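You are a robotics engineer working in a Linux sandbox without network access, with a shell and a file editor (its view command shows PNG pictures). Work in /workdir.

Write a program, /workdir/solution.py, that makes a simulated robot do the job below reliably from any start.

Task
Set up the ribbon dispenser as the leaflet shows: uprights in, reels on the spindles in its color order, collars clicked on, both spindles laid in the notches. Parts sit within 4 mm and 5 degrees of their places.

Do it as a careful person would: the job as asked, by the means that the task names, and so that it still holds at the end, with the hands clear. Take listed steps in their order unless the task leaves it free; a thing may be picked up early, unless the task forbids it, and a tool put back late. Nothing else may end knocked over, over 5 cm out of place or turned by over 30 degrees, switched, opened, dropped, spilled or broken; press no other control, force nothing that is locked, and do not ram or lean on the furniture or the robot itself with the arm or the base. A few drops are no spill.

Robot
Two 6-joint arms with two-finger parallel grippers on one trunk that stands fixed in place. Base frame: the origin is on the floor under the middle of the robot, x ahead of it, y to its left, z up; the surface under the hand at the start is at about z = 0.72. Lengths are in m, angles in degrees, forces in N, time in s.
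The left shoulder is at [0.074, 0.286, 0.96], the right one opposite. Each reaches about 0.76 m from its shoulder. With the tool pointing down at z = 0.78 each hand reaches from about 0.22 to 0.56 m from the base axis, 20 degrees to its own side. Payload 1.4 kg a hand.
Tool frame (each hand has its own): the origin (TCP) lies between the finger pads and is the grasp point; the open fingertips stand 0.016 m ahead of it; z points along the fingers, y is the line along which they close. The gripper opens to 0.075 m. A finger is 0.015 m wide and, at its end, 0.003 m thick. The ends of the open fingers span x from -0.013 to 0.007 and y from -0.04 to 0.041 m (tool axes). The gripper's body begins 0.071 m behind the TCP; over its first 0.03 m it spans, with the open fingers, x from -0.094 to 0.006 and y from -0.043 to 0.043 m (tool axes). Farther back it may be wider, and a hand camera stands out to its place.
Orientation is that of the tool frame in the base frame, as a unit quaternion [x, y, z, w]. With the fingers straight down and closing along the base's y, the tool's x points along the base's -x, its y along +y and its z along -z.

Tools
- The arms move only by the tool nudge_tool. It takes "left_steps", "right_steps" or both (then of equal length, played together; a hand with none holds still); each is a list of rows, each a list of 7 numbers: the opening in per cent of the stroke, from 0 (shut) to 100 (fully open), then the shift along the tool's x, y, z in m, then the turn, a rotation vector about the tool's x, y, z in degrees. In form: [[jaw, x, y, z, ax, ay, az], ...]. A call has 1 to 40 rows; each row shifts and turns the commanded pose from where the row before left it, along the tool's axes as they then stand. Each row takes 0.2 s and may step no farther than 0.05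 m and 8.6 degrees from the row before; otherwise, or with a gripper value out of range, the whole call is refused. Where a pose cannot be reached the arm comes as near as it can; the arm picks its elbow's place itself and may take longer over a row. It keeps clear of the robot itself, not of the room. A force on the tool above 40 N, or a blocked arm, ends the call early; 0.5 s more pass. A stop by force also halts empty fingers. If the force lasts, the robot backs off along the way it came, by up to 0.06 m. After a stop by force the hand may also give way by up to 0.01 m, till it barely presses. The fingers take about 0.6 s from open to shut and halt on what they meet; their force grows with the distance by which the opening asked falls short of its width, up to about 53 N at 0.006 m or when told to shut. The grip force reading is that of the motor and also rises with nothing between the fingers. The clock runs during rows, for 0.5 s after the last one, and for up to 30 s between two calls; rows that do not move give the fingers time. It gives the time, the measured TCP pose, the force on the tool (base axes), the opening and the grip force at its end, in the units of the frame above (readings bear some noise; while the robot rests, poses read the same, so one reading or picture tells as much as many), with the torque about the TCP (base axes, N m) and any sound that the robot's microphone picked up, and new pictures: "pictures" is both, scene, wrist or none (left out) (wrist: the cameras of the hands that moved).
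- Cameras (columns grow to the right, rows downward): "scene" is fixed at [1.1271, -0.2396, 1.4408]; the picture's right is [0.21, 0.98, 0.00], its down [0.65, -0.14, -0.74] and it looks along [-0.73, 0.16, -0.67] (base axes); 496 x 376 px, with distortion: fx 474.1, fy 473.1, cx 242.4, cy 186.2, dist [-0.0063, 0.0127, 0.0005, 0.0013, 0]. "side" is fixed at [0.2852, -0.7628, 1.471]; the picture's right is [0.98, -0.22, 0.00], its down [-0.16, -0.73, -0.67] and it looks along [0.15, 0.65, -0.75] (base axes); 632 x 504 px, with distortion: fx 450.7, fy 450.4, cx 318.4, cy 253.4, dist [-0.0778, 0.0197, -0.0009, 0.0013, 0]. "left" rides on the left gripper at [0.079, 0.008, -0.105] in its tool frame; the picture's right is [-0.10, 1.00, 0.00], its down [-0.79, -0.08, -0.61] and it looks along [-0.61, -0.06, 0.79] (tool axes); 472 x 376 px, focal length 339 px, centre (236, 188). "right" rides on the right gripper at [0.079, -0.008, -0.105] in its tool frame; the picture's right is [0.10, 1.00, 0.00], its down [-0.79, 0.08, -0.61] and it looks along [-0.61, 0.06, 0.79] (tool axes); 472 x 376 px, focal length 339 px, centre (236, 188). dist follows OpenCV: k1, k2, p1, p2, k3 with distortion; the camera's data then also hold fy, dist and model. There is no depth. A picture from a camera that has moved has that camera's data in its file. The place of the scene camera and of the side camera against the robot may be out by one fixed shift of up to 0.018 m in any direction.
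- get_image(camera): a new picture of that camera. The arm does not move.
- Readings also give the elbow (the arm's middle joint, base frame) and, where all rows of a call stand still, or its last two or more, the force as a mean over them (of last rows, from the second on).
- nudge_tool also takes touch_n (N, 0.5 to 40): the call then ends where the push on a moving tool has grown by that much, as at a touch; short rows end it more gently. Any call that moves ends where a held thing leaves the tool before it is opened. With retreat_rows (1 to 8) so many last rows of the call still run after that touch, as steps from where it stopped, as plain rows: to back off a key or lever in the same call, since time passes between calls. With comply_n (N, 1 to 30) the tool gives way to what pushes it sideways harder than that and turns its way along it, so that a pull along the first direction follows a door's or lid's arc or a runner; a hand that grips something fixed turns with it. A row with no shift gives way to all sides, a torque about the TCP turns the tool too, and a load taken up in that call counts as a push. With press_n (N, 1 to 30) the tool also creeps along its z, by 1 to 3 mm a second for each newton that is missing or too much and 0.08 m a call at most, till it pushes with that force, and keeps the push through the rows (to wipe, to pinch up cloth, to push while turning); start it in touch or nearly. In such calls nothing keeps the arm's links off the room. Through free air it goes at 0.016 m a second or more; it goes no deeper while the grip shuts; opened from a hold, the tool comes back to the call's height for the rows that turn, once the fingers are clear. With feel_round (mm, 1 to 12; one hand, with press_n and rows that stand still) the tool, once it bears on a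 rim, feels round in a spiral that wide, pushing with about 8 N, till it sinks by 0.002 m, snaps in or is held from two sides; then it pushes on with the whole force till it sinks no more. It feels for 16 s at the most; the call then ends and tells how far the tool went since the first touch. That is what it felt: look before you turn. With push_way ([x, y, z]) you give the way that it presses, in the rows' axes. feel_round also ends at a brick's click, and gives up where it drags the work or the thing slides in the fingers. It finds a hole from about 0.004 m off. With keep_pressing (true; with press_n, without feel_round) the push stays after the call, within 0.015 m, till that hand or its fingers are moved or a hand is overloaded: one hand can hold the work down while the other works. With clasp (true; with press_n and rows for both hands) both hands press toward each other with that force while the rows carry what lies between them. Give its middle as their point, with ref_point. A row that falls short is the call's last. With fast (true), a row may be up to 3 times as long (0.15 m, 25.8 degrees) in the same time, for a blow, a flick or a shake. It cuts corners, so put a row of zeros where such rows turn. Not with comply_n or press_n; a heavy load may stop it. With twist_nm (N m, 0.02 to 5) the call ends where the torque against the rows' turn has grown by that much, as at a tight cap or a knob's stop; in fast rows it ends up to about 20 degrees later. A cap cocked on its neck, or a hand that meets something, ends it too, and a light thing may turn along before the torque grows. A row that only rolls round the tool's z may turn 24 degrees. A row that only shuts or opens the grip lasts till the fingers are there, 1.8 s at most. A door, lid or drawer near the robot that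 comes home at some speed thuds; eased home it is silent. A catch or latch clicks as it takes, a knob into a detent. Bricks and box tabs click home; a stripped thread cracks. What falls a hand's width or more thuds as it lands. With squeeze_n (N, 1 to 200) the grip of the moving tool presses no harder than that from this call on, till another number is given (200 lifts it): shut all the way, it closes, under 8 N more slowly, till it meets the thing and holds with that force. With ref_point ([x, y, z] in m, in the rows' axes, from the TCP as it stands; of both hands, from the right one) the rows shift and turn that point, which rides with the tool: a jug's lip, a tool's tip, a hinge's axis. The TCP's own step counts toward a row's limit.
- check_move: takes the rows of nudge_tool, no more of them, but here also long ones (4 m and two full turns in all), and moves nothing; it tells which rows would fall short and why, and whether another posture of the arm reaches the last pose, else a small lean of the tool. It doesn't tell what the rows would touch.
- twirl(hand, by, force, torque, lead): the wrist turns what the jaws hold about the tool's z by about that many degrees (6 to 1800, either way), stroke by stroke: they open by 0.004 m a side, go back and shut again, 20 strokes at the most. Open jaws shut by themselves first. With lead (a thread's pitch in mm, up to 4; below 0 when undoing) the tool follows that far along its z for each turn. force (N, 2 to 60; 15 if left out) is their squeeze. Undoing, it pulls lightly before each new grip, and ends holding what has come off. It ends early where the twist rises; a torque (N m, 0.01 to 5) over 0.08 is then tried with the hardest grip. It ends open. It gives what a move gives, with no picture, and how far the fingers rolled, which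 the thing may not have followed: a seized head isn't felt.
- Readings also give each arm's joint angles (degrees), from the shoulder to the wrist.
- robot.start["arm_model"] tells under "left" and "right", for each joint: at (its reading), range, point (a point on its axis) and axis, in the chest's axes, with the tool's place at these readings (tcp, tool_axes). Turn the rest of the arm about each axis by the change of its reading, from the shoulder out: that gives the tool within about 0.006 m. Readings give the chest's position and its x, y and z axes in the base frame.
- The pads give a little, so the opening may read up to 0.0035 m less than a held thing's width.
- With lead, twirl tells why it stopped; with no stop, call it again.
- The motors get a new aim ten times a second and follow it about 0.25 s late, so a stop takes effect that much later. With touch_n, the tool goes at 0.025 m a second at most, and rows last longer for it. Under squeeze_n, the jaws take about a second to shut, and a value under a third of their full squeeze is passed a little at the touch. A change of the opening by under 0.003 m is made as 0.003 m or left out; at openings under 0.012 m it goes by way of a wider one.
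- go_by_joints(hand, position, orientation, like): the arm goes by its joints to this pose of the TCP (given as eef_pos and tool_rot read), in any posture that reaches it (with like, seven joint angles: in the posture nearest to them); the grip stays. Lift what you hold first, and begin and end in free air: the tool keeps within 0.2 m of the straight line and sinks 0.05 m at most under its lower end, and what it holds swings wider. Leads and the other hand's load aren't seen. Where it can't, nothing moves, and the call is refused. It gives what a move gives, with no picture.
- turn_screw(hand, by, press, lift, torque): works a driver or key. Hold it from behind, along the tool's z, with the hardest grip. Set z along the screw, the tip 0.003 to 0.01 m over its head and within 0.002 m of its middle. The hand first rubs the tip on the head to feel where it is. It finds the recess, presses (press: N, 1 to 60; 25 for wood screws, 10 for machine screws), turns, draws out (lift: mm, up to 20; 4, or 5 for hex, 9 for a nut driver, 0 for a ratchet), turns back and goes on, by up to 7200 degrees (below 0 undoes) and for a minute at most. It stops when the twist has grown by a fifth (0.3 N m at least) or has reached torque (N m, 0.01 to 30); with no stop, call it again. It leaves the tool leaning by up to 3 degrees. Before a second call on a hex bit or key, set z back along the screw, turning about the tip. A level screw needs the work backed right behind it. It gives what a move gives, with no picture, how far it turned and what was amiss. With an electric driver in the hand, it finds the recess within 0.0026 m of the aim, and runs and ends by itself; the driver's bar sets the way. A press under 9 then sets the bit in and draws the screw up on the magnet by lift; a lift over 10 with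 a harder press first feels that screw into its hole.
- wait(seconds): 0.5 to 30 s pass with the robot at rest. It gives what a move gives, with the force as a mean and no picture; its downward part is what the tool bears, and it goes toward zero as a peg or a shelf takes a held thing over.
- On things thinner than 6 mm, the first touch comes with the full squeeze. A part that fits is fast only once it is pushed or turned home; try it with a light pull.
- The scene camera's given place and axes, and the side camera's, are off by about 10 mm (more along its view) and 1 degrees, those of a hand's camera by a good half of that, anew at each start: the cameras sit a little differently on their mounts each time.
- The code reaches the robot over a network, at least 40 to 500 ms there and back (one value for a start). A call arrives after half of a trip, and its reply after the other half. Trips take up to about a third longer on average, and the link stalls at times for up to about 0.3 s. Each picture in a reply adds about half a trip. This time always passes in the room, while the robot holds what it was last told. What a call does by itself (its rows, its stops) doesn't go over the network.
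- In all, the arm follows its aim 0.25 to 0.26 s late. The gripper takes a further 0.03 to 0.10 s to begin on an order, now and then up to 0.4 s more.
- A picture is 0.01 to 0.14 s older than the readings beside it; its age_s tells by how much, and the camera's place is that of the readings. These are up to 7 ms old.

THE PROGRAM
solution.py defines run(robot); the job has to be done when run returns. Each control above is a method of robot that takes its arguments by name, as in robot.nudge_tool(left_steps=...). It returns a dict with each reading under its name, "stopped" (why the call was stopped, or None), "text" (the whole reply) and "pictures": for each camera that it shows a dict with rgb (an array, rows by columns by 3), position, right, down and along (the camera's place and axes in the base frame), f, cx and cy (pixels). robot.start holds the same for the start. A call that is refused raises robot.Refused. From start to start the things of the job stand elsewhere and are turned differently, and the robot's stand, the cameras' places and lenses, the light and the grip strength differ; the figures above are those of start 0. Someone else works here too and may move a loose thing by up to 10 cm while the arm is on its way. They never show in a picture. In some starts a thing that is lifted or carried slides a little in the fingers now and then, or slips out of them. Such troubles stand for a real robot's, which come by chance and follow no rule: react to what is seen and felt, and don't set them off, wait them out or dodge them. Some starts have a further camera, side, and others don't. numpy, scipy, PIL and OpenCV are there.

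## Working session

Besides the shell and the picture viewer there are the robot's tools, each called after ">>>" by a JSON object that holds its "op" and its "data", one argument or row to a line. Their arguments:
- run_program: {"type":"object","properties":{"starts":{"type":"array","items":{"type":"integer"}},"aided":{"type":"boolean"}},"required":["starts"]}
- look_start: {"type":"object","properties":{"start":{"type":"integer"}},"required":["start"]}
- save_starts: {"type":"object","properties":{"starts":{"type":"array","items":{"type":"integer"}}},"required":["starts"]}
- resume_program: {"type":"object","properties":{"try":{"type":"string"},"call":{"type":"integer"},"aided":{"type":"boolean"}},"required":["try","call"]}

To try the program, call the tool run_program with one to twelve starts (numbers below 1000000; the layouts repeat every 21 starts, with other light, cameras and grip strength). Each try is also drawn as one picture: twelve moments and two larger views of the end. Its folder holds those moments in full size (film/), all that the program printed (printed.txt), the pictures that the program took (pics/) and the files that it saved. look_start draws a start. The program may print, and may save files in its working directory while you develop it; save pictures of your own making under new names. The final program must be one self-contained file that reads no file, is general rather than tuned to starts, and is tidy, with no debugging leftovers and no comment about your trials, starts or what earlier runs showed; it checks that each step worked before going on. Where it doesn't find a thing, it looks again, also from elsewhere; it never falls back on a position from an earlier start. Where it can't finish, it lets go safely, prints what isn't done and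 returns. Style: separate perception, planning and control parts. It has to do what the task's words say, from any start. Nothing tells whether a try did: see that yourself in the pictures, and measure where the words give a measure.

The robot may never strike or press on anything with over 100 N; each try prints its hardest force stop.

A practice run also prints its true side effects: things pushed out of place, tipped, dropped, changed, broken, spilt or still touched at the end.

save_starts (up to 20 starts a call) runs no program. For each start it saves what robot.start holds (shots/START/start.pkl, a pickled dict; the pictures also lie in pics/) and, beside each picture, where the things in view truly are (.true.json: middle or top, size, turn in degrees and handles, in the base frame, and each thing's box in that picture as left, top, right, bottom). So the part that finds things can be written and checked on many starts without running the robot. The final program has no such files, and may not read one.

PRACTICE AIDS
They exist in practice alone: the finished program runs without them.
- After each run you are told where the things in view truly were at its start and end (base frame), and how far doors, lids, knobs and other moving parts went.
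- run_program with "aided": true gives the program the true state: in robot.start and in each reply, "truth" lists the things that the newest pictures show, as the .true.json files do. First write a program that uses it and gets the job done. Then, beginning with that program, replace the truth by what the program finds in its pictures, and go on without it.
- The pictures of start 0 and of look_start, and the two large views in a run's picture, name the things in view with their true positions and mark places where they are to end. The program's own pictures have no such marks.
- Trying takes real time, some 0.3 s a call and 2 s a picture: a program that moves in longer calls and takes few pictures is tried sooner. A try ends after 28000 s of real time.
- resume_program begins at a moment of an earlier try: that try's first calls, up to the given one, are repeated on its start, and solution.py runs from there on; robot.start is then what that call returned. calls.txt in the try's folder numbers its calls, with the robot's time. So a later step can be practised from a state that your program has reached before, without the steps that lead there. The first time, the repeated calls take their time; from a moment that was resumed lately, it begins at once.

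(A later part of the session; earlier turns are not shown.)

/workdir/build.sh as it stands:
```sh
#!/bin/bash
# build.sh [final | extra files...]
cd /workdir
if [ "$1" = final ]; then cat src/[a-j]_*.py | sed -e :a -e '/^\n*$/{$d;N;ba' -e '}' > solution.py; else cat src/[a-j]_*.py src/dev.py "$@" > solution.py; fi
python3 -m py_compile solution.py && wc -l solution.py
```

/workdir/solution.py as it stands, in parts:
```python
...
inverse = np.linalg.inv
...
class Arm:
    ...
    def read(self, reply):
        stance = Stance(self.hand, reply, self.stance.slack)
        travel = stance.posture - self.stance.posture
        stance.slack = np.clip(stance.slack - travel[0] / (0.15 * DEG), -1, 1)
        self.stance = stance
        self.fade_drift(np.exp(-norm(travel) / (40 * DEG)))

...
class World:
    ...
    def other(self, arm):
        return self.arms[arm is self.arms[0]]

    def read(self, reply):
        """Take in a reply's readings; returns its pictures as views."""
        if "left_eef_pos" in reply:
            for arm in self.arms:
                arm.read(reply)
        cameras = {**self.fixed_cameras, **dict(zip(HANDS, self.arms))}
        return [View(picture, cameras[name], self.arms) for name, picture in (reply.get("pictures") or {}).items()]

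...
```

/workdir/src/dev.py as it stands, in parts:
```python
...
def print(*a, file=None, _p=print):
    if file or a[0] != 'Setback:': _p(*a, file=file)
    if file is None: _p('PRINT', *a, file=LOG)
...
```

```bash
cd /workdir && ./ed <<'E'
sub('d','''        """Update the world from a view: first from the parts that serve as landmarks, then from the subjects, what they
        rest on and what rests on them. Tells whether the last subject showed. A hand's camera sees
        a flat or thin part that it holds edge on, and so can't tell how it lies."""''','''        """Update the world from a view: first from the parts that serve as landmarks, then from the subjects, what they
        rest on and what rests on them. Tells whether the last subject showed. A hand's camera sees a flat or thin part
        that it holds edge on, and so can't tell how it lies."""''')
sub('f','''"""Whether a part has been seen to sit in this goal."""''','''"""Whether a part has been seen to sit in this goal, within so many times the usual allowance."""''')
E
./build.sh final
python3 - <<'E'
import ast,re,collections
src=open('/workdir/solution.py').read()
t=ast.parse(src)
names=collections.Counter(re.findall(r'[A-Za-z_][A-Za-z_0-9]*',src))
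defs=set()
for n in ast.walk(t):
    if isinstance(n,(ast.FunctionDef,ast.ClassDef)): defs.add(n.name)
    if isinstance(n,ast.Attribute) and isinstance(n.ctx,ast.Store): defs.add(n.attr)
for n in t.body:
    if isinstance(n,ast.Assign):
        for x in ast.walk(n):
            if isinstance(x,ast.Name) and isinstance(x.ctx,ast.Store): defs.add(x.id)
    if isinstance(n,(ast.Import,ast.ImportFrom)):
        for a in n.names: defs.add(a.asname or a.name)
used=collections.Counter()
for n in ast.walk(t):
    if isinstance(n,ast.Name) and isinstance(n.ctx,ast.Load): used[n.id]+=1
    if isinstance(n,ast.Attribute) and isinstance(n.ctx,ast.Load): used[n.attr]+=1
print('unused',[d for d in defs if not used[d]])
for f in ast.walk(t):
    if isinstance(f,ast.FunctionDef):
        st={x.id for x in ast.walk(f) if isinstance(x,ast.Name) and isinstance(x.ctx,ast.Store)}|{a.arg for a in f.args.args}
        ld={x.id for x in ast.walk(f) if isinstance(x,ast.Name) and isinstance(x.ctx,ast.Load)}
        u=st-ld-{'_','self'}
        if u: print(f.name,f.lineno,u)
L=src.split('\n')
for i,l in enumerate(L):
    if re.match(r'(def|class) ',l) and not (L[i-1]=='' and L[i-2]=='' or L[i-1].startswith('@') or L[i-2].startswith('# ==')): print('blank',i+1,l)
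    if l.startswith('# ==') and i and not L[i-1].startswith('#') and not (L[i-1]=='' and L[i-2]==''): print('sec',i+1)
    if len(l)>124: print(i+1,len(l),l)
E
```

```text
2618 solution.py
2542 solution.py
unused ['__bool__', '__call__', 'run', '__gt__']
314 126         self.width, self.squeeze, self.grasps, self.widest, self.drawback = width, squeeze, np.array(grasps), widest, drawback
351 128             whole.fixed_edges, whole.solids = np.r_[whole.fixed_edges, edges], np.r_[whole.solids, other.solids @ inverse(pose)]
387 125     by_notches = Grip(2 * inner, 200, shift(floor * Z) @ turn(Z, np.pi / 2) @ low_grasps(13 * MM, degrees_from(-90, 90, 10)),
892 127         pairs.append([rim + RIBBON_RADIUS * outward - side * (gap + 6 * MM) * Z, rim + REEL_RADIUS * outward + side * gap * Z])
898 126     those that do; None if too few are in view. A sight is a view, an image of it, pairs and the solids that may hide them."""
1042 125         return sorted((thing for thing in self.on(spindle) if thing.shape.kind == "reel"), key=lambda reel: reel.local[2, 3])
1099 125         odds = {name: np.exp(-0.5 * np.sum(((tones - np.float32(TONES[name][0])) / np.float32(TONES[name][1])) ** 2, axis=2))
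1170 127         vouches = thing.parent in self.all("spindle") and not lies_full(thing.parent) and norm(thing.local[:2, 3]) < ROD_RADIUS
1198 126             widest = slack_about(spindle, spindle.parent.pose(), [5, 1.5, 5], [1, 8, 1]) + np.diag(spread([0, 0, 25], 0) ** 2)
1391 127             telling = sample(view.open * (wood | (stands & (tone != "stand"))), pixels, cv2.INTER_NEAREST, cv2.BORDER_CONSTANT)
sec 1563
1603 125         self.other = (np.concatenate([place_balls(other.true_frames(posture, 0.0)[0], other_balls) for posture in postures]),
1641 125         self.sway, self.started, self.attempts, self.force, self.gap, self.pitch = sway, started, attempts, force, gap, pitch
2055 125             reply = self.robot.nudge_tool(**{self.arm.hand + "_steps": rows[first:first + 40]}, pictures=pictures, **options)
```

```bash
cd /workdir && sed -n 1556,1566p solution.py; sed -n 310,316p solution.py; sed -n 346,352p solution.py; sed -n 386,388p solution.py; sed -n 890,899p solution.py; sed -n 1040,1043p solution.py; sed -n 1098,1100p solution.py; sed -n 1169,1171p solution.py; sed -n 1197,1199p solution.py; sed -n 1390,1392p solution.py; sed -n 1602,1605p solution.py; sed -n 1638,1643p solution.py; sed -n 2052,2056p solution.py;  awk 'length>120' solution.py | wc -l
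```

```text
            if fit.view is view:
                world.take_fit(reel, fit)
    # The views are used once more, now that the cameras are placed well enough for finer fits.
    world.estimate.cov *= 6
    for view in views:
        world.recall(view)
        world.watch(view)
# ======================================================================================================================
# Planning
# ======================================================================================================================

    """How a part is held: how wide it is between the fingers, how hard it is squeezed, the grasps to choose from, and
    how far the fingers may open. A grip with a drawback is taken only where the others are poor."""

    def __init__(self, width, squeeze, grasps, widest=STROKE, drawback=0.0):
        self.width, self.squeeze, self.grasps, self.widest, self.drawback = width, squeeze, np.array(grasps), widest, drawback

    def opening(self, gap):
    def joined_with(self, other, poses):
        """This shape with the edges and solids of another one added in some poses."""
        whole = copy.copy(self)
        for pose in poses:
            edges = (other.fixed_edges.reshape(-1, 3) @ pose[:3, :3].T).reshape(-1, 9) + np.r_[pose[:3, 3], np.zeros(6)]
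            whole.fixed_edges, whole.solids = np.r_[whole.fixed_edges, edges], np.r_[whole.solids, other.solids @ inverse(pose)]
        return whole
                                           for pitch in degrees_from(40, 80, 5)], drawback=1.5)
    by_notches = Grip(2 * inner, 200, shift(floor * Z) @ turn(Z, np.pi / 2) @ low_grasps(13 * MM, degrees_from(-90, 90, 10)),
                      2 * inner + 7 * MM, 1.0)
        outward, rim = unit(0.8 * place * X + Y), middle + side * REEL_HEIGHT / 2 * Z
        pairs.append([middle + side * (RIBBON_RADIUS + way * (gap + 2 * MM)) * X + place * 7 * MM * Z for way in (-1, 1)])
        pairs.append([rim + RIBBON_RADIUS * outward - side * (gap + 6 * MM) * Z, rim + REEL_RADIUS * outward + side * gap * Z])
    return np.array(pairs)


def trace_spindle(sights, pose, cov):
    """The pose of a spindle, near a given one, under which most pairs of points show their contrast, and the share of
    those that do; None if too few are in view. A sight is a view, an image of it, pairs and the solids that may hide them."""
    def points(view, pairs, steps):

    def reels_on(self, spindle):
        return sorted((thing for thing in self.on(spindle) if thing.shape.kind == "reel"), key=lambda reel: reel.local[2, 3])

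        tones = view.tones - self.table_tones[view.camera]
        odds = {name: np.exp(-0.5 * np.sum(((tones - np.float32(TONES[name][0])) / np.float32(TONES[name][1])) ** 2, axis=2))
                for name in {tone, "table", "base", "stand"}}
        thing.misses += seen is False
        vouches = thing.parent in self.all("spindle") and not lies_full(thing.parent) and norm(thing.local[:2, 3]) < ROD_RADIUS
        for part in [thing, thing.parent][:1 + vouches] if seen else ():
        if spindle.parent in self.arms:
            widest = slack_about(spindle, spindle.parent.pose(), [5, 1.5, 5], [1, 8, 1]) + np.diag(spread([0, 0, 25], 0) ** 2)
        (_, unmoved), (pose, share) = (self.trace([view], spindle, cov) for cov in (0.2 * least, widest))
            wood, stands = self.world.backdrops(view)
            telling = sample(view.open * (wood | (stands & (tone != "stand"))), pixels, cv2.INTER_NEAREST, cv2.BORDER_CONSTANT)
            weights = (sights[..., 2] / norm(sights)) ** 3 * telling
        postures = [PARKED if alone else other.stance.posture] + [other.reading_for(tool) for tool in ahead]
        self.other = (np.concatenate([place_balls(other.true_frames(posture, 0.0)[0], other_balls) for posture in postures]),
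                      np.tile(other_balls[:, 4] + 0.012, len(postures)))

    def __init__(self, parent, local, entry=0.01, lead=0 * Z, tolerance=0.8 * MM, sway=0 * Z, started=4.5 * MM, attempts=6,
                 force=0, slide=0.0, play=spread(0.2, 0.2), allowance=spread(2, 2.5), gap=GRASP_GAP, pitch=None):
        self.parent, self.local, self.entry, self.lead, self.tolerance = parent, local, entry, lead, tolerance
        self.sway, self.started, self.attempts, self.force, self.gap, self.pitch = sway, started, attempts, force, gap, pitch
        self.seat, self.play, self.allowance = local @ shift(-slide * Z), play, allowance

            rows.append([100 * self.opening / STROKE] + (step / spread(1 / MM, 1)).tolist())
        for first in range(0, len(rows), 40):
            pictures = "wrist" if look and first + 40 >= len(rows) else "none"
            reply = self.robot.nudge_tool(**{self.arm.hand + "_steps": rows[first:first + 40]}, pictures=pictures, **options)
            views = self.world.read(reply)
45
```

```bash
cd /workdir && printf '\n\n' >> src/e_find.py && ./ed <<'E'
sub('b','''        self.width, self.squeeze, self.grasps, self.widest, self.drawback = width, squeeze, np.array(grasps), widest, drawback
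''','''        self.width, self.squeeze, self.grasps = width, squeeze, np.array(grasps)
        self.widest, self.drawback = widest, drawback
''')
sub('b','''            whole.fixed_edges, whole.solids = np.r_[whole.fixed_edges, edges], np.r_[whole.solids, other.solids @ inverse(pose)]
''','''            whole.fixed_edges = np.r_[whole.fixed_edges, edges]
            whole.solids = np.r_[whole.solids, other.solids @ inverse(pose)]
''')
E
grep -n "those that do; None" src/*.py; ./build.sh final; sed -n 1,20p solution.py; grep -c "DEBUG\|dev" solution.py
```

```text
2622 solution.py
src/c_estimate.py:423:    those that do; None if too few are in view. A sight is a view, an image of it, pairs and the solids that may hide them."""
2546 solution.py
"""Sets up the ribbon dispenser: uprights in, reels and collars on the spindles, spindles in the notches.

The file has five parts: models (of the robot and of the kit), perception, planning, control and the job itself.
Lengths are in metres, angles in radians, poses are 4 x 4 matrices, and a small motion is a "twist": three shifts
and a rotation vector.
"""
import copy
import functools
import itertools

import cv2
import numpy as np
from scipy import ndimage
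from scipy.optimize import lsq_linear
from scipy.spatial.distance import cdist
from scipy.spatial.transform import Rotation

MM = 1e-3
DEG = np.pi / 180
X, Y, Z = np.eye(3)
2
```

```bash
cd /workdir && ./ed <<'E'
sub('c','''    those that do; None if too few are in view. A sight is a view, an image of it, pairs and the solids that may hide them."""''','''    those that do; None if too few are in view. A sight is a view, an image of it, pairs and the solids that may hide
    them."""''')
E
./build.sh final; grep -n "DEBUG\|dev" solution.py; grep -n "^# " solution.py | grep -v "===" | head -60
```

```text
2623 solution.py
2547 solution.py
78:    """Standard deviations of a twist; each argument is one number or three."""
861:        """By how many standard deviations the fit lies off the expected pose."""
34:# Models: poses
102:# Models: the robot
109:# Boxes round the pedestal, the beam that carries the arms and the mast.
113:# The outline of the finger on the tool's +y side as its hand's camera sees it: up the back, over the tip and down the
114:# far edge of the pad. y counts from the pad.
117:# Cross-sections of a finger: z, least x, thickness. The greatest x is FINGER_FRONT all the way.
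212:# Models: the kit
215:# The leaflet's colour order, from each spindle's head to its collar: first the back spindle, then the front one.
217:# The colour of each reel's label, relative to that of its card rim.
222:# The tones of the parts and ribbons against the table's: the logarithms of brightness, red over green and green over
223:# blue, each with its spread.
305:# The drawback of a grip that may use up the margins of room and reach.
464:# The ways in which parts are laid out on the table: the pose, the height of the outline as seen from above, the turns
465:# to try, and how sure the pose is once that outline has been found.
473:# A full spindle is carried by its middle reel.
479:# Perception: one estimate of the arms' errors, the cameras' places and the parts' poses
665:# Perception: pictures, and fitting a shape's edges to them
668:# Brightness and two colour differences, from red, green and blue.
873:# What a spot counts for where a picture cannot tell whether a part is there.
963:# Perception: what is known of the room
1312:# Perception: finding parts whose places are not known
1569:# Planning
1576:# Postures from which the two hand cameras together see all of the table that the arms reach.
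1581:# About how far the hand moves for a radian of each joint.
2030:# Control
2169:# Control: looking round
2265:# Control: handling parts
2491:# The job
```

>>> {"op": "run_program", "data": {
  "starts": [189,190,191,192,193,194,195,196,197,198,199,200],
  "aided": false
}}

```text
start 189: the program ran to its end; ended at 1458 s after 573 calls; force stops 0; side effects: none; picture: runs/025_start189/film.png
truly, at the start (base frame, m): ribbon dispenser base middle [0.5, -0.07, 0.731], turned -90.0 degrees; notched upright middle [0.404, 0.27, 0.765], turned -68.0 degrees; notched upright middle [0.444, 0.287, 0.765], turned -68.0 degrees; ribbon spindle middle [0.647, 0.109, 0.731], turned -37.0 degrees; satin reel middle [0.319, -0.042, 0.733], turned -83.0 degrees; satin reel middle [0.293, -0.486, 0.733], turned 45.0 degrees; satin reel middle [0.641, -0.078, 0.733], turned -132.0 degrees; satin reel middle [0.309, -0.227, 0.733], turned -112.0 degrees; satin reel middle [0.655, 0.034, 0.733], turned -175.0 degrees; ribbon spindle middle [0.361, 0.056, 0.731], turned -70.0 degrees; satin reel middle [0.417, -0.327, 0.733], turned 135.0 degrees; satin reel middle [0.3, -0.14, 0.733], turned -86.0 degrees; satin reel middle [0.538, -0.322, 0.733], turned 64.0 degrees; satin reel middle [0.263, 0.059, 0.733], turned 105.0 degrees; satin reel middle [0.31, -0.378, 0.733], turned -95.0 degrees; spindle collar middle [0.468, -0.219, 0.726], turned 51.0 degrees
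truly, at the end (base frame, m): ribbon dispenser base middle [0.5, -0.07, 0.731], turned -90.0 degrees; notched upright middle [0.5, -0.154, 0.765], turned 0.0 degrees; notched upright middle [0.5, 0.014, 0.765], turned 0.0 degrees; ribbon spindle middle [0.463, -0.072, 0.786], turned 180.0 degrees; satin reel middle [0.463, -0.017, 0.785], turned 180.0 degrees; satin reel middle [0.463, -0.043, 0.785], turned 0.0 degrees; satin reel middle [0.463, -0.072, 0.785], turned 180.0 degrees; satin reel middle [0.463, -0.098, 0.785], turned -180.0 degrees; satin reel middle [0.462, -0.124, 0.785], turned 0.0 degrees; ribbon spindle middle [0.538, -0.072, 0.786], turned 0.0 degrees; satin reel middle [0.539, -0.016, 0.784], turned -180.0 degrees; satin reel middle [0.538, -0.044, 0.784], turned -179.0 degrees; satin reel middle [0.538, -0.071, 0.784], turned 0.0 degrees; satin reel middle [0.539, -0.097, 0.784], turned 0.0 degrees; satin reel middle [0.539, -0.123, 0.784], turned 0.0 degrees; spindle collar middle [0.462, -0.143, 0.786], turned 0.0 degrees
Setback: the left hand was stopped
Setback: the white reel is not where it was
The dispenser is set up.

start 190: the program ran to its end; ended at 1246 s after 526 calls; force stops 0; side effects: none; picture: runs/025_start190/film.png
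truly, at the start (base frame, m): ribbon dispenser base middle [0.597, -0.017, 0.731], turned 89.0 degrees; notched upright middle [0.293, 0.235, 0.765], turned -95.0 degrees; notched upright middle [0.337, 0.232, 0.765], turned -95.0 degrees; ribbon spindle middle [0.581, 0.299, 0.731], turned 117.0 degrees; satin reel middle [0.259, -0.004, 0.733], turned 65.0 degrees; satin reel middle [0.638, -0.201, 0.733], turned 79.0 degrees; satin reel middle [0.518, -0.196, 0.733], turned 176.0 degrees; satin reel middle [0.379, -0.194, 0.733], turned -155.0 degrees; satin reel middle [0.573, -0.297, 0.733], turned -38.0 degrees; ribbon spindle middle [0.421, 0.117, 0.731], turned -73.0 degrees; satin reel middle [0.446, -0.307, 0.733], turned -80.0 degrees; satin reel middle [0.348, -0.075, 0.733], turned -106.0 degrees; satin reel middle [0.281, -0.185, 0.733], turned 150.0 degrees; satin reel middle [0.285, 0.105, 0.733], turned -87.0 degrees; satin reel middle [0.316, -0.359, 0.733], turned 41.0 degrees; spindle collar middle [0.46, -0.077, 0.726], turned -57.0 degrees
truly, at the end (base frame, m): ribbon dispenser base middle [0.597, -0.017, 0.731], turned 89.0 degrees; notched upright middle [0.596, -0.101, 0.765], turned 179.0 degrees; notched upright middle [0.598, 0.067, 0.765], turned -1.0 degrees; ribbon spindle middle [0.56, -0.015, 0.786], turned 179.0 degrees; satin reel middle [0.561, 0.041, 0.785], turned -1.0 degrees; satin reel middle [0.56, 0.015, 0.784], turned 179.0 degrees; satin reel middle [0.56, -0.014, 0.785], turned 180.0 degrees; satin reel middle [0.559, -0.041, 0.784], turned 179.0 degrees; satin reel middle [0.56, -0.067, 0.785], turned 179.0 degrees; ribbon spindle middle [0.636, -0.017, 0.786], turned -1.0 degrees; satin reel middle [0.637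, 0.039, 0.784], turned -1.0 degrees; satin reel middle [0.637, 0.013, 0.784], turned 179.0 degrees; satin reel middle [0.636, -0.013, 0.784], turned -1.0 degrees; satin reel middle [0.635, -0.042, 0.784], turned 179.0 degrees; satin reel middle [0.635, -0.068, 0.784], turned -1.0 degrees; spindle collar middle [0.635, -0.087, 0.786], turned 179.0 degrees
The dispenser is set up.

start 191: the program ran to its end; ended at 1618 s after 675 calls; force stops 0; side effects: none; picture: runs/025_start191/film.png
truly, at the start (base frame, m): ribbon dispenser base middle [0.461, 0.088, 0.731], turned -83.0 degrees; notched upright middle [0.227, 0.351, 0.765], turned -85.0 degrees; notched upright middle [0.271, 0.355, 0.765], turned -85.0 degrees; ribbon spindle middle [0.449, 0.41, 0.731], turned 89.0 degrees; satin reel middle [0.205, 0.103, 0.733], turned -134.0 degrees; satin reel middle [0.337, -0.101, 0.733], turned -76.0 degrees; satin reel middle [0.613, -0.106, 0.733], turned -103.0 degrees; satin reel middle [0.328, -0.195, 0.733], turned -93.0 degrees; satin reel middle [0.443, -0.118, 0.733], turned 174.0 degrees; ribbon spindle middle [0.605, 0.199, 0.731], turned -8.0 degrees; satin reel middle [0.219, -0.065, 0.733], turned -70.0 degrees; satin reel middle [0.323, 0.089, 0.733], turned 87.0 degrees; satin reel middle [0.506, -0.203, 0.733], turned 162.0 degrees; satin reel middle [0.289, 0.218, 0.733], turned 180.0 degrees; satin reel middle [0.226, -0.169, 0.733], turned -94.0 degrees; spindle collar middle [0.326, -0.001, 0.726], turned 96.0 degrees
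truly, at the end (base frame, m): ribbon dispenser base middle [0.461, 0.088, 0.731], turned -83.0 degrees; notched upright middle [0.471, 0.005, 0.765], turned -173.0 degrees; notched upright middle [0.451, 0.171, 0.765], turned -173.0 degrees; ribbon spindle middle [0.499, 0.095, 0.786], turned 7.0 degrees; satin reel middle [0.417, 0.138, 0.784], turned -173.0 degrees; satin reel middle [0.42, 0.112, 0.784], turned -174.0 degrees; satin reel middle [0.423, 0.085, 0.784], turned 7.0 degrees; satin reel middle [0.426, 0.059, 0.784], turned -173.0 degrees; satin reel middle [0.43, 0.032, 0.784], turned -173.0 degrees; ribbon spindle middle [0.424, 0.083, 0.786], turned 7.0 degrees; satin reel middle [0.492, 0.15, 0.784], turned 7.0 degrees; satin reel middle [0.495, 0.124, 0.784], turned 7.0 degrees; satin reel middle [0.499, 0.098, 0.784], turned 7.0 degrees; satin reel middle [0.502, 0.069, 0.784], turned -173.0 degrees; satin reel middle [0.505, 0.043, 0.784], turned -173.0 degrees; spindle collar middle [0.507, 0.025, 0.786], turned 7.0 degrees
Setback: the red reel is not where it was
Setback: the spindle has slid in the fingers
Setback: the spindle has slid in the fingers
The dispenser is set up.

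start 192: the program ran to its end; ended at 1318 s after 544 calls; force stops 0; side effects: none; picture: runs/025_start192/film.png
truly, at the start (base frame, m): ribbon dispenser base middle [0.5, 0.03, 0.731], turned -90.0 degrees; notched upright middle [0.277, 0.314, 0.765], turned -92.0 degrees; notched upright middle [0.321, 0.313, 0.765], turned -92.0 degrees; ribbon spindle middle [0.553, 0.369, 0.731], turned 87.0 degrees; satin reel middle [0.289, 0.024, 0.733], turned -151.0 degrees; satin reel middle [0.435, -0.131, 0.733], turned 175.0 degrees; satin reel middle [0.656, 0.055, 0.733], turned -73.0 degrees; satin reel middle [0.299, -0.074, 0.733], turned -17.0 degrees; satin reel middle [0.654, -0.192, 0.733], turned 176.0 degrees; ribbon spindle middle [0.653, 0.198, 0.731], turned 17.0 degrees; satin reel middle [0.651, -0.051, 0.733], turned 142.0 degrees; satin reel middle [0.284, -0.367, 0.733], turned 157.0 degrees; satin reel middle [0.41, -0.228, 0.733], turned -19.0 degrees; satin reel middle [0.339, 0.178, 0.733], turned 173.0 degrees; satin reel middle [0.262, -0.192, 0.733], turned -111.0 degrees; spindle collar middle [0.331, -0.221, 0.726], turned -101.0 degrees
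truly, at the end (base frame, m): ribbon dispenser base middle [0.5, 0.03, 0.731], turned -90.0 degrees; notched upright middle [0.5, -0.054, 0.765], turned 180.0 degrees; notched upright middle [0.5, 0.113, 0.765], turned 180.0 degrees; ribbon spindle middle [0.538, 0.028, 0.786], turned 0.0 degrees; satin reel middle [0.462, 0.083, 0.784], turned 180.0 degrees; satin reel middle [0.462, 0.057, 0.784], turned 180.0 degrees; satin reel middle [0.463, 0.029, 0.785], turned 180.0 degrees; satin reel middle [0.463, 0.003, 0.784], turned 0.0 degrees; satin reel middle [0.462, -0.024, 0.784], turned 179.0 degrees; ribbon spindle middle [0.462, 0.028, 0.786], turned 0.0 degrees; satin reel middle [0.538, 0.084, 0.784], turned 0.0 degrees; satin reel middle [0.538, 0.058, 0.784], turned 180.0 degrees; satin reel middle [0.537, 0.031, 0.784], turned 179.0 degrees; satin reel middle [0.537, 0.003, 0.784], turned -1.0 degrees; satin reel middle [0.537, -0.023, 0.784], turned 180.0 degrees; spindle collar middle [0.537, -0.042, 0.786], turned 180.0 degrees
The dispenser is set up.

start 193: the program ran to its end; ended at 1140 s after 443 calls; force stops 0; side effects: none; picture: runs/025_start193/film.png
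truly, at the start (base frame, m): ribbon dispenser base middle [0.45, -0.07, 0.731], turned -90.0 degrees; notched upright middle [0.251, 0.194, 0.765], turned -69.0 degrees; notched upright middle [0.292, 0.209, 0.765], turned -69.0 degrees; ribbon spindle middle [0.588, -0.031, 0.731], turned -153.0 degrees; satin reel middle [0.247, -0.042, 0.733], turned -22.0 degrees; satin reel middle [0.598, -0.297, 0.733], turned 2.0 degrees; satin reel middle [0.521, -0.23, 0.733], turned -93.0 degrees; satin reel middle [0.253, -0.259, 0.733], turned 66.0 degrees; satin reel middle [0.6, -0.202, 0.733], turned 97.0 degrees; ribbon spindle middle [0.582, 0.132, 0.731], turned -66.0 degrees; satin reel middle [0.501, -0.336, 0.733], turned 134.0 degrees; satin reel middle [0.307, -0.166, 0.733], turned -88.0 degrees; satin reel middle [0.347, -0.291, 0.733], turned 174.0 degrees; satin reel middle [0.236, 0.057, 0.733], turned -76.0 degrees; satin reel middle [0.241, -0.358, 0.733], turned 154.0 degrees; spindle collar middle [0.458, -0.249, 0.726], turned -1.0 degrees
truly, at the end (base frame, m): ribbon dispenser base middle [0.45, -0.07, 0.731], turned -90.0 degrees; notched upright middle [0.451, -0.154, 0.765], turned -180.0 degrees; notched upright middle [0.451, 0.014, 0.765], turned 0.0 degrees; ribbon spindle middle [0.413, -0.072, 0.786], turned 0.0 degrees; satin reel middle [0.413, -0.017, 0.784], turned 0.0 degrees; satin reel middle [0.412, -0.043, 0.784], turned 0.0 degrees; satin reel middle [0.413, -0.07, 0.784], turned -178.0 degrees; satin reel middle [0.413, -0.097, 0.785], turned -179.0 degrees; satin reel middle [0.413, -0.124, 0.784], turned -180.0 degrees; ribbon spindle middle [0.488, -0.072, 0.786], turned -180.0 degrees; satin reel middle [0.488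, -0.017, 0.785], turned -180.0 degrees; satin reel middle [0.488, -0.044, 0.784], turned -180.0 degrees; satin reel middle [0.488, -0.072, 0.784], turned -180.0 degrees; satin reel middle [0.488, -0.098, 0.784], turned 0.0 degrees; satin reel middle [0.489, -0.124, 0.784], turned -180.0 degrees; spindle collar middle [0.413, -0.143, 0.786], turned 0.0 degrees
The dispenser is set up.

start 194: the program ran to its end; ended at 1360 s after 550 calls; force stops 0; side effects: none; picture: runs/025_start194/film.png
truly, at the start (base frame, m): ribbon dispenser base middle [0.544, 0.082, 0.731], turned -90.0 degrees; notched upright middle [0.327, 0.384, 0.765], turned -103.0 degrees; notched upright middle [0.37, 0.374, 0.765], turned -103.0 degrees; ribbon spindle middle [0.416, 0.309, 0.731], turned -39.0 degrees; satin reel middle [0.682, 0.06, 0.733], turned -30.0 degrees; satin reel middle [0.477, -0.073, 0.733], turned 92.0 degrees; satin reel middle [0.643, -0.082, 0.733], turned -88.0 degrees; satin reel middle [0.324, -0.086, 0.733], turned -83.0 degrees; satin reel middle [0.555, -0.173, 0.733], turned -110.0 degrees; ribbon spindle middle [0.588, 0.392, 0.731], turned 73.0 degrees; satin reel middle [0.356, -0.275, 0.733], turned 53.0 degrees; satin reel middle [0.413, 0.075, 0.733], turned -79.0 degrees; satin reel middle [0.459, -0.217, 0.733], turned -83.0 degrees; satin reel middle [0.342, 0.194, 0.733], turned -179.0 degrees; satin reel middle [0.345, -0.17, 0.733], turned -80.0 degrees; spindle collar middle [0.413, 0.198, 0.726], turned -94.0 degrees
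truly, at the end (base frame, m): ribbon dispenser base middle [0.544, 0.082, 0.731], turned -90.0 degrees; notched upright middle [0.544, -0.002, 0.765], turned -180.0 degrees; notched upright middle [0.543, 0.166, 0.765], turned -180.0 degrees; ribbon spindle middle [0.583, 0.08, 0.786], turned 0.0 degrees; satin reel middle [0.506, 0.135, 0.784], turned 0.0 degrees; satin reel middle [0.506, 0.109, 0.784], turned -180.0 degrees; satin reel middle [0.506, 0.082, 0.784], turned -180.0 degrees; satin reel middle [0.506, 0.054, 0.785], turned 0.0 degrees; satin reel middle [0.506, 0.028, 0.784], turned -180.0 degrees; ribbon spindle middle [0.506, 0.08, 0.786], turned 0.0 degrees; satin reel middle [0.582, 0.134, 0.784], turned 0.0 degrees; satin reel middle [0.583, 0.108, 0.784], turned 180.0 degrees; satin reel middle [0.583, 0.082, 0.785], turned 180.0 degrees; satin reel middle [0.583, 0.055, 0.785], turned 0.0 degrees; satin reel middle [0.583, 0.029, 0.784], turned 180.0 degrees; spindle collar middle [0.583, 0.01, 0.786], turned -180.0 degrees
Setback: the upright has slid in the fingers
The dispenser is set up.

start 195: the program ran to its end; ended at 1517 s after 574 calls; force stops 0; side effects: none; picture: runs/025_start195/film.png
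truly, at the start (base frame, m): ribbon dispenser base middle [0.552, 0.09, 0.731], turned -85.0 degrees; notched upright middle [0.347, 0.33, 0.765], turned -73.0 degrees; notched upright middle [0.389, 0.343, 0.765], turned -73.0 degrees; ribbon spindle middle [0.677, 0.164, 0.731], turned -136.0 degrees; satin reel middle [0.285, 0.108, 0.733], turned -77.0 degrees; satin reel middle [0.429, -0.094, 0.733], turned -103.0 degrees; satin reel middle [0.617, -0.19, 0.733], turned 128.0 degrees; satin reel middle [0.331, -0.074, 0.733], turned -100.0 degrees; satin reel middle [0.56, -0.09, 0.733], turned -83.0 degrees; ribbon spindle middle [0.581, 0.383, 0.731], turned 102.0 degrees; satin reel middle [0.512, -0.19, 0.733], turned -95.0 degrees; satin reel middle [0.338, 0.027, 0.733], turned -91.0 degrees; satin reel middle [0.401, -0.194, 0.733], turned -86.0 degrees; satin reel middle [0.321, 0.205, 0.733], turned -93.0 degrees; satin reel middle [0.312, -0.171, 0.733], turned -23.0 degrees; spindle collar middle [0.713, 0.009, 0.726], turned -167.0 degrees
truly, at the end (base frame, m): ribbon dispenser base middle [0.552, 0.09, 0.731], turned -85.0 degrees; notched upright middle [0.559, 0.006, 0.765], turned 5.0 degrees; notched upright middle [0.545, 0.173, 0.765], turned 5.0 degrees; ribbon spindle middle [0.515, 0.085, 0.786], turned 5.0 degrees; satin reel middle [0.511, 0.141, 0.784], turned 5.0 degrees; satin reel middle [0.513, 0.115, 0.784], turned 5.0 degrees; satin reel middle [0.515, 0.087, 0.784], turned -175.0 degrees; satin reel middle [0.517, 0.061, 0.784], turned -175.0 degrees; satin reel middle [0.519, 0.034, 0.785], turned -175.0 degrees; ribbon spindle middle [0.59, 0.093, 0.786], turned 5.0 degrees; satin reel middle [0.585, 0.148, 0.785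], turned -175.0 degrees; satin reel middle [0.587, 0.122, 0.785], turned -175.0 degrees; satin reel middle [0.589, 0.096, 0.784], turned -175.0 degrees; satin reel middle [0.592, 0.068, 0.785], turned -175.0 degrees; satin reel middle [0.594, 0.041, 0.784], turned 5.0 degrees; spindle collar middle [0.521, 0.015, 0.786], turned -175.0 degrees
Setback: the yellow reel is not where it was
The dispenser is set up.

start 196: the program ran to its end; ended at 1493 s after 555 calls; force stops 0; side effects: none; picture: runs/025_start196/film.png
truly, at the start (base frame, m): ribbon dispenser base middle [0.596, -0.028, 0.731], turned 86.0 degrees; notched upright middle [0.295, 0.236, 0.765], turned -95.0 degrees; notched upright middle [0.339, 0.231, 0.765], turned -95.0 degrees; ribbon spindle middle [0.236, 0.201, 0.731], turned -4.0 degrees; satin reel middle [0.355, -0.025, 0.733], turned 90.0 degrees; satin reel middle [0.564, -0.302, 0.733], turned 149.0 degrees; satin reel middle [0.539, -0.204, 0.733], turned 83.0 degrees; satin reel middle [0.285, -0.218, 0.733], turned -96.0 degrees; satin reel middle [0.648, -0.255, 0.733], turned 179.0 degrees; ribbon spindle middle [0.585, 0.125, 0.731], turned 91.0 degrees; satin reel middle [0.374, -0.167, 0.733], turned 43.0 degrees; satin reel middle [0.252, -0.044, 0.733], turned -23.0 degrees; satin reel middle [0.401, -0.299, 0.733], turned 123.0 degrees; satin reel middle [0.405, 0.111, 0.733], turned 4.0 degrees; satin reel middle [0.309, -0.364, 0.733], turned -165.0 degrees; spindle collar middle [0.43, 0.326, 0.726], turned 97.0 degrees
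truly, at the end (base frame, m): ribbon dispenser base middle [0.597, -0.028, 0.731], turned 86.0 degrees; notched upright middle [0.59, -0.111, 0.765], turned 176.0 degrees; notched upright middle [0.603, 0.056, 0.765], turned -4.0 degrees; ribbon spindle middle [0.635, -0.033, 0.786], turned -4.0 degrees; satin reel middle [0.563, 0.029, 0.784], turned 176.0 degrees; satin reel middle [0.561, 0.003, 0.784], turned -4.0 degrees; satin reel middle [0.559, -0.025, 0.785], turned 176.0 degrees; satin reel middle [0.558, -0.051, 0.784], turned -4.0 degrees; satin reel middle [0.555, -0.077, 0.784], turned 176.0 degrees; ribbon spindle middle [0.559, -0.026, 0.786], turned 176.0 degrees; satin reel middle [0.639, 0.023, 0.784], turned 176.0 degrees; satin reel middle [0.637, -0.003, 0.784], turned -4.0 degrees; satin reel middle [0.636, -0.03, 0.784], turned 176.0 degrees; satin reel middle [0.633, -0.058, 0.785], turned 176.0 degrees; satin reel middle [0.632, -0.084, 0.784], turned -4.0 degrees; spindle collar middle [0.554, -0.097, 0.786], turned -4.0 degrees
Setback: the spindle cannot be put in its place as it is held
The dispenser is set up.

start 197: the program ran to its end; ended at 1378 s after 546 calls; force stops 0; side effects: none; picture: runs/025_start197/film.png
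truly, at the start (base frame, m): ribbon dispenser base middle [0.45, 0.08, 0.731], turned -90.0 degrees; notched upright middle [0.246, 0.392, 0.765], turned -100.0 degrees; notched upright middle [0.289, 0.385, 0.765], turned -100.0 degrees; ribbon spindle middle [0.481, 0.23, 0.731], turned -95.0 degrees; satin reel middle [0.305, 0.056, 0.733], turned -128.0 degrees; satin reel middle [0.319, -0.047, 0.733], turned -101.0 degrees; satin reel middle [0.6, -0.062, 0.733], turned 144.0 degrees; satin reel middle [0.212, -0.071, 0.733], turned -42.0 degrees; satin reel middle [0.552, -0.191, 0.733], turned 160.0 degrees; ribbon spindle middle [0.628, 0.093, 0.731], turned 1.0 degrees; satin reel middle [0.36, -0.164, 0.733], turned -148.0 degrees; satin reel middle [0.211, 0.027, 0.733], turned -19.0 degrees; satin reel middle [0.252, -0.317, 0.733], turned 27.0 degrees; satin reel middle [0.269, 0.174, 0.733], turned 123.0 degrees; satin reel middle [0.264, -0.218, 0.733], turned -71.0 degrees; spindle collar middle [0.525, -0.112, 0.726], turned 175.0 degrees
truly, at the end (base frame, m): ribbon dispenser base middle [0.45, 0.08, 0.731], turned -90.0 degrees; notched upright middle [0.449, -0.004, 0.765], turned -180.0 degrees; notched upright middle [0.449, 0.164, 0.765], turned 180.0 degrees; ribbon spindle middle [0.487, 0.081, 0.786], turned 0.0 degrees; satin reel middle [0.411, 0.133, 0.784], turned -179.0 degrees; satin reel middle [0.411, 0.107, 0.784], turned -179.0 degrees; satin reel middle [0.412, 0.079, 0.785], turned -180.0 degrees; satin reel middle [0.411, 0.052, 0.784], turned 0.0 degrees; satin reel middle [0.412, 0.026, 0.784], turned -180.0 degrees; ribbon spindle middle [0.411, 0.078, 0.786], turned 0.0 degrees; satin reel middle [0.487, 0.136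, 0.784], turned 0.0 degrees; satin reel middle [0.487, 0.11, 0.784], turned 0.0 degrees; satin reel middle [0.487, 0.084, 0.784], turned 180.0 degrees; satin reel middle [0.487, 0.056, 0.784], turned 1.0 degrees; satin reel middle [0.488, 0.029, 0.784], turned -180.0 degrees; spindle collar middle [0.412, 0.007, 0.786], turned -180.0 degrees
The dispenser is set up.

start 198: the program ran to its end; ended at 1468 s after 545 calls; force stops 0; side effects: none; picture: runs/025_start198/film.png
truly, at the start (base frame, m): ribbon dispenser base middle [0.556, -0.007, 0.731], turned 7.0 degrees; notched upright middle [0.281, 0.184, 0.765], turned -84.0 degrees; notched upright middle [0.325, 0.189, 0.765], turned -84.0 degrees; ribbon spindle middle [0.576, 0.246, 0.731], turned -73.0 degrees; satin reel middle [0.238, -0.067, 0.733], turned -32.0 degrees; satin reel middle [0.403, -0.245, 0.733], turned -53.0 degrees; satin reel middle [0.348, -0.104, 0.733], turned 5.0 degrees; satin reel middle [0.291, -0.21, 0.733], turned 89.0 degrees; satin reel middle [0.596, -0.199, 0.733], turned 65.0 degrees; ribbon spindle middle [0.55, 0.14, 0.822], turned -91.0 degrees; satin reel middle [0.408, -0.339, 0.733], turned -82.0 degrees; satin reel middle [0.644, -0.324, 0.733], turned -173.0 degrees; satin reel middle [0.302, -0.469, 0.733], turned 99.0 degrees; satin reel middle [0.291, 0.031, 0.733], turned 34.0 degrees; satin reel middle [0.301, -0.377, 0.733], turned -126.0 degrees; spindle collar middle [0.407, 0.25, 0.726], turned -28.0 degrees
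truly, at the end (base frame, m): ribbon dispenser base middle [0.556, -0.007, 0.731], turned 7.0 degrees; notched upright middle [0.639, 0.004, 0.765], turned -83.0 degrees; notched upright middle [0.473, -0.018, 0.765], turned -83.0 degrees; ribbon spindle middle [0.549, 0.03, 0.786], turned -82.0 degrees; satin reel middle [0.604, 0.037, 0.784], turned 98.0 degrees; satin reel middle [0.577, 0.034, 0.784], turned 97.0 degrees; satin reel middle [0.55, 0.03, 0.784], turned 98.0 degrees; satin reel middle [0.524, 0.027, 0.785], turned -82.0 degrees; satin reel middle [0.498, 0.023, 0.784], turned -82.0 degrees; ribbon spindle middle [0.563, -0.045, 0.786], turned -83.0 degrees; satin reel middle [0.618, -0.037, 0.784], turned -83.0 degrees; satin reel middle [0.592, -0.041, 0.785], turned -83.0 degrees; satin reel middle [0.564, -0.045, 0.784], turned 97.0 degrees; satin reel middle [0.537, -0.048, 0.785], turned 97.0 degrees; satin reel middle [0.511, -0.051, 0.784], turned -83.0 degrees; spindle collar middle [0.479, 0.021, 0.786], turned 98.0 degrees
Setback: the blue reel is not where it was
Setback: the spindle has slid in the fingers
Setback: the left hand was stopped
The dispenser is set up.

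start 199: the program ran to its end; ended at 1426 s after 561 calls; force stops 0; side effects: none; picture: runs/025_start199/film.png
truly, at the start (base frame, m): ribbon dispenser base middle [0.5, -0.07, 0.731], turned -90.0 degrees; notched upright middle [0.278, 0.196, 0.765], turned -102.0 degrees; notched upright middle [0.321, 0.187, 0.765], turned -102.0 degrees; ribbon spindle middle [0.658, -0.031, 0.731], turned 10.0 degrees; satin reel middle [0.26, 0.007, 0.733], turned -160.0 degrees; satin reel middle [0.382, -0.269, 0.733], turned -86.0 degrees; satin reel middle [0.662, -0.25, 0.733], turned 179.0 degrees; satin reel middle [0.296, -0.273, 0.733], turned -73.0 degrees; satin reel middle [0.461, -0.327, 0.733], turned 81.0 degrees; ribbon spindle middle [0.478, 0.071, 0.731], turned -93.0 degrees; satin reel middle [0.571, -0.239, 0.733], turned -152.0 degrees; satin reel middle [0.37, -0.178, 0.733], turned -95.0 degrees; satin reel middle [0.309, -0.433, 0.733], turned -72.0 degrees; satin reel middle [0.58, 0.264, 0.733], turned -131.0 degrees; satin reel middle [0.463, -0.24, 0.733], turned 171.0 degrees; spindle collar middle [0.389, 0.284, 0.726], turned -79.0 degrees
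truly, at the end (base frame, m): ribbon dispenser base middle [0.5, -0.07, 0.731], turned -90.0 degrees; notched upright middle [0.5, -0.154, 0.765], turned 180.0 degrees; notched upright middle [0.5, 0.014, 0.765], turned 0.0 degrees; ribbon spindle middle [0.462, -0.072, 0.786], turned 0.0 degrees; satin reel middle [0.463, -0.017, 0.784], turned 180.0 degrees; satin reel middle [0.462, -0.043, 0.784], turned 0.0 degrees; satin reel middle [0.462, -0.071, 0.785], turned -180.0 degrees; satin reel middle [0.462, -0.098, 0.784], turned 0.0 degrees; satin reel middle [0.462, -0.124, 0.784], turned 180.0 degrees; ribbon spindle middle [0.539, -0.072, 0.786], turned 0.0 degrees; satin reel middle [0.539, -0.017, 0.784], turned 180.0 degrees; satin reel middle [0.539, -0.044, 0.785], turned -179.0 degrees; satin reel middle [0.539, -0.072, 0.784], turned -180.0 degrees; satin reel middle [0.539, -0.098, 0.784], turned -180.0 degrees; satin reel middle [0.539, -0.124, 0.784], turned -180.0 degrees; spindle collar middle [0.462, -0.143, 0.786], turned 179.0 degrees
Setback: the spindle is not where it was
The dispenser is set up.

start 200: the program ran to its end; ended at 1185 s after 470 calls; force stops 0; side effects: none; picture: runs/025_start200/film.png
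truly, at the start (base frame, m): ribbon dispenser base middle [0.479, -0.016, 0.731], turned -92.0 degrees; notched upright middle [0.229, 0.211, 0.765], turned -95.0 degrees; notched upright middle [0.273, 0.206, 0.765], turned -95.0 degrees; ribbon spindle middle [0.6, 0.032, 0.741], turned -152.0 degrees; satin reel middle [0.329, 0.036, 0.733], turned 37.0 degrees; satin reel middle [0.225, -0.082, 0.733], turned 176.0 degrees; satin reel middle [0.538, -0.214, 0.733], turned 103.0 degrees; satin reel middle [0.24, -0.212, 0.733], turned -126.0 degrees; satin reel middle [0.367, -0.319, 0.733], turned -73.0 degrees; ribbon spindle middle [0.526, 0.229, 0.731], turned -87.0 degrees; satin reel middle [0.453, -0.288, 0.733], turned -94.0 degrees; satin reel middle [0.312, -0.086, 0.733], turned 171.0 degrees; satin reel middle [0.256, -0.461, 0.733], turned -117.0 degrees; satin reel middle [0.226, 0.032, 0.733], turned -110.0 degrees; satin reel middle [0.275, -0.339, 0.733], turned -73.0 degrees; spindle collar middle [0.394, -0.209, 0.726], turned 167.0 degrees
truly, at the end (base frame, m): ribbon dispenser base middle [0.479, -0.016, 0.731], turned -92.0 degrees; notched upright middle [0.476, -0.1, 0.765], turned 178.0 degrees; notched upright middle [0.483, 0.068, 0.765], turned -2.0 degrees; ribbon spindle middle [0.441, -0.016, 0.786], turned -2.0 degrees; satin reel middle [0.444, 0.039, 0.784], turned -2.0 degrees; satin reel middle [0.442, 0.013, 0.785], turned -2.0 degrees; satin reel middle [0.441, -0.014, 0.784], turned 177.0 degrees; satin reel middle [0.44, -0.041, 0.784], turned -3.0 degrees; satin reel middle [0.439, -0.068, 0.784], turned -2.0 degrees; ribbon spindle middle [0.517, -0.019, 0.786], turned 178.0 degrees; satin reel middle [0.52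, 0.036, 0.784], turned -2.0 degrees; satin reel middle [0.518, 0.009, 0.784], turned 178.0 degrees; satin reel middle [0.517, -0.019, 0.785], turned 178.0 degrees; satin reel middle [0.516, -0.045, 0.785], turned 178.0 degrees; satin reel middle [0.515, -0.071, 0.784], turned -2.0 degrees; spindle collar middle [0.514, -0.09, 0.786], turned 178.0 degrees
The dispenser is set up.
```

View /workdir/runs/025_start190/film.png

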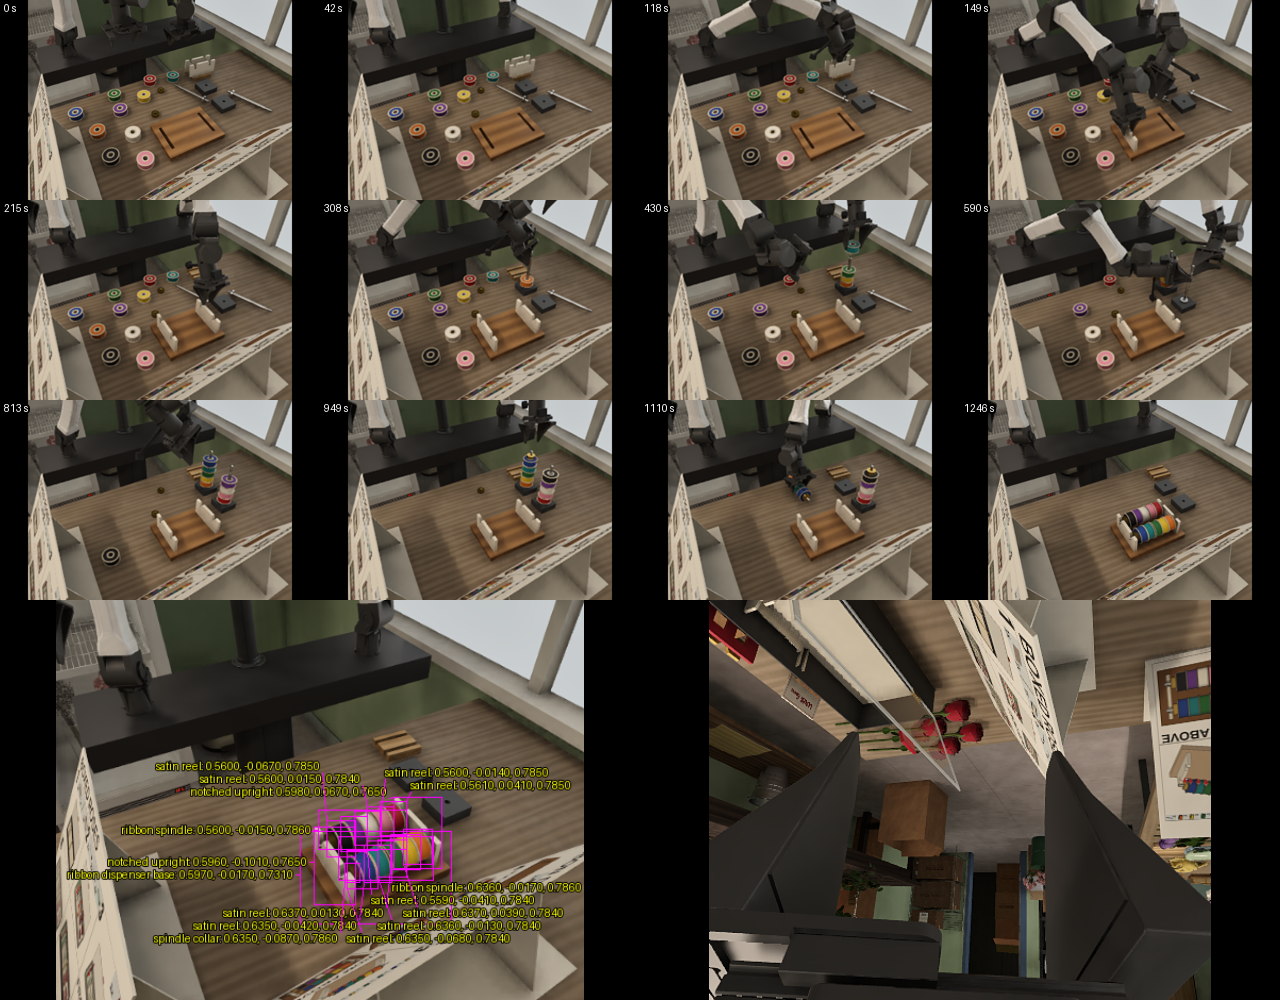

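```bash
cd /workdir; ls runs/025_start190 runs/025_start190/film; for s in runs/025_start*; do echo $s $(grep -ci "click\|snap" $s/calls.txt) $(grep -ci "thud" $s/calls.txt); done; head -5 runs/025_start190/calls.txt
```

```text
runs/025_start190:
calls.txt
film
film.png
pics
printed.txt
solution.py

runs/025_start190/film:
00_0s.png
01_42s.png
02_118s.png
03_149s.png
04_215s.png
05_308s.png
06_430s.png
07_590s.png
08_813s.png
09_949s.png
10_1110s.png
11_1246s.png
runs/025_start189 0 0
runs/025_start190 0 0
runs/025_start191 0 0
runs/025_start192 0 0
runs/025_start193 0 0
runs/025_start194 0 0
runs/025_start195 0 0
runs/025_start196 0 0
runs/025_start197 0 0
runs/025_start198 0 0
runs/025_start199 0 0
runs/025_start200 0 0
1 1.0 s go_by_joints
2 1.8 s go_by_joints
3 5.2 s nudge_tool
4 8.9 s nudge_tool
5 9.0 s get_image
```

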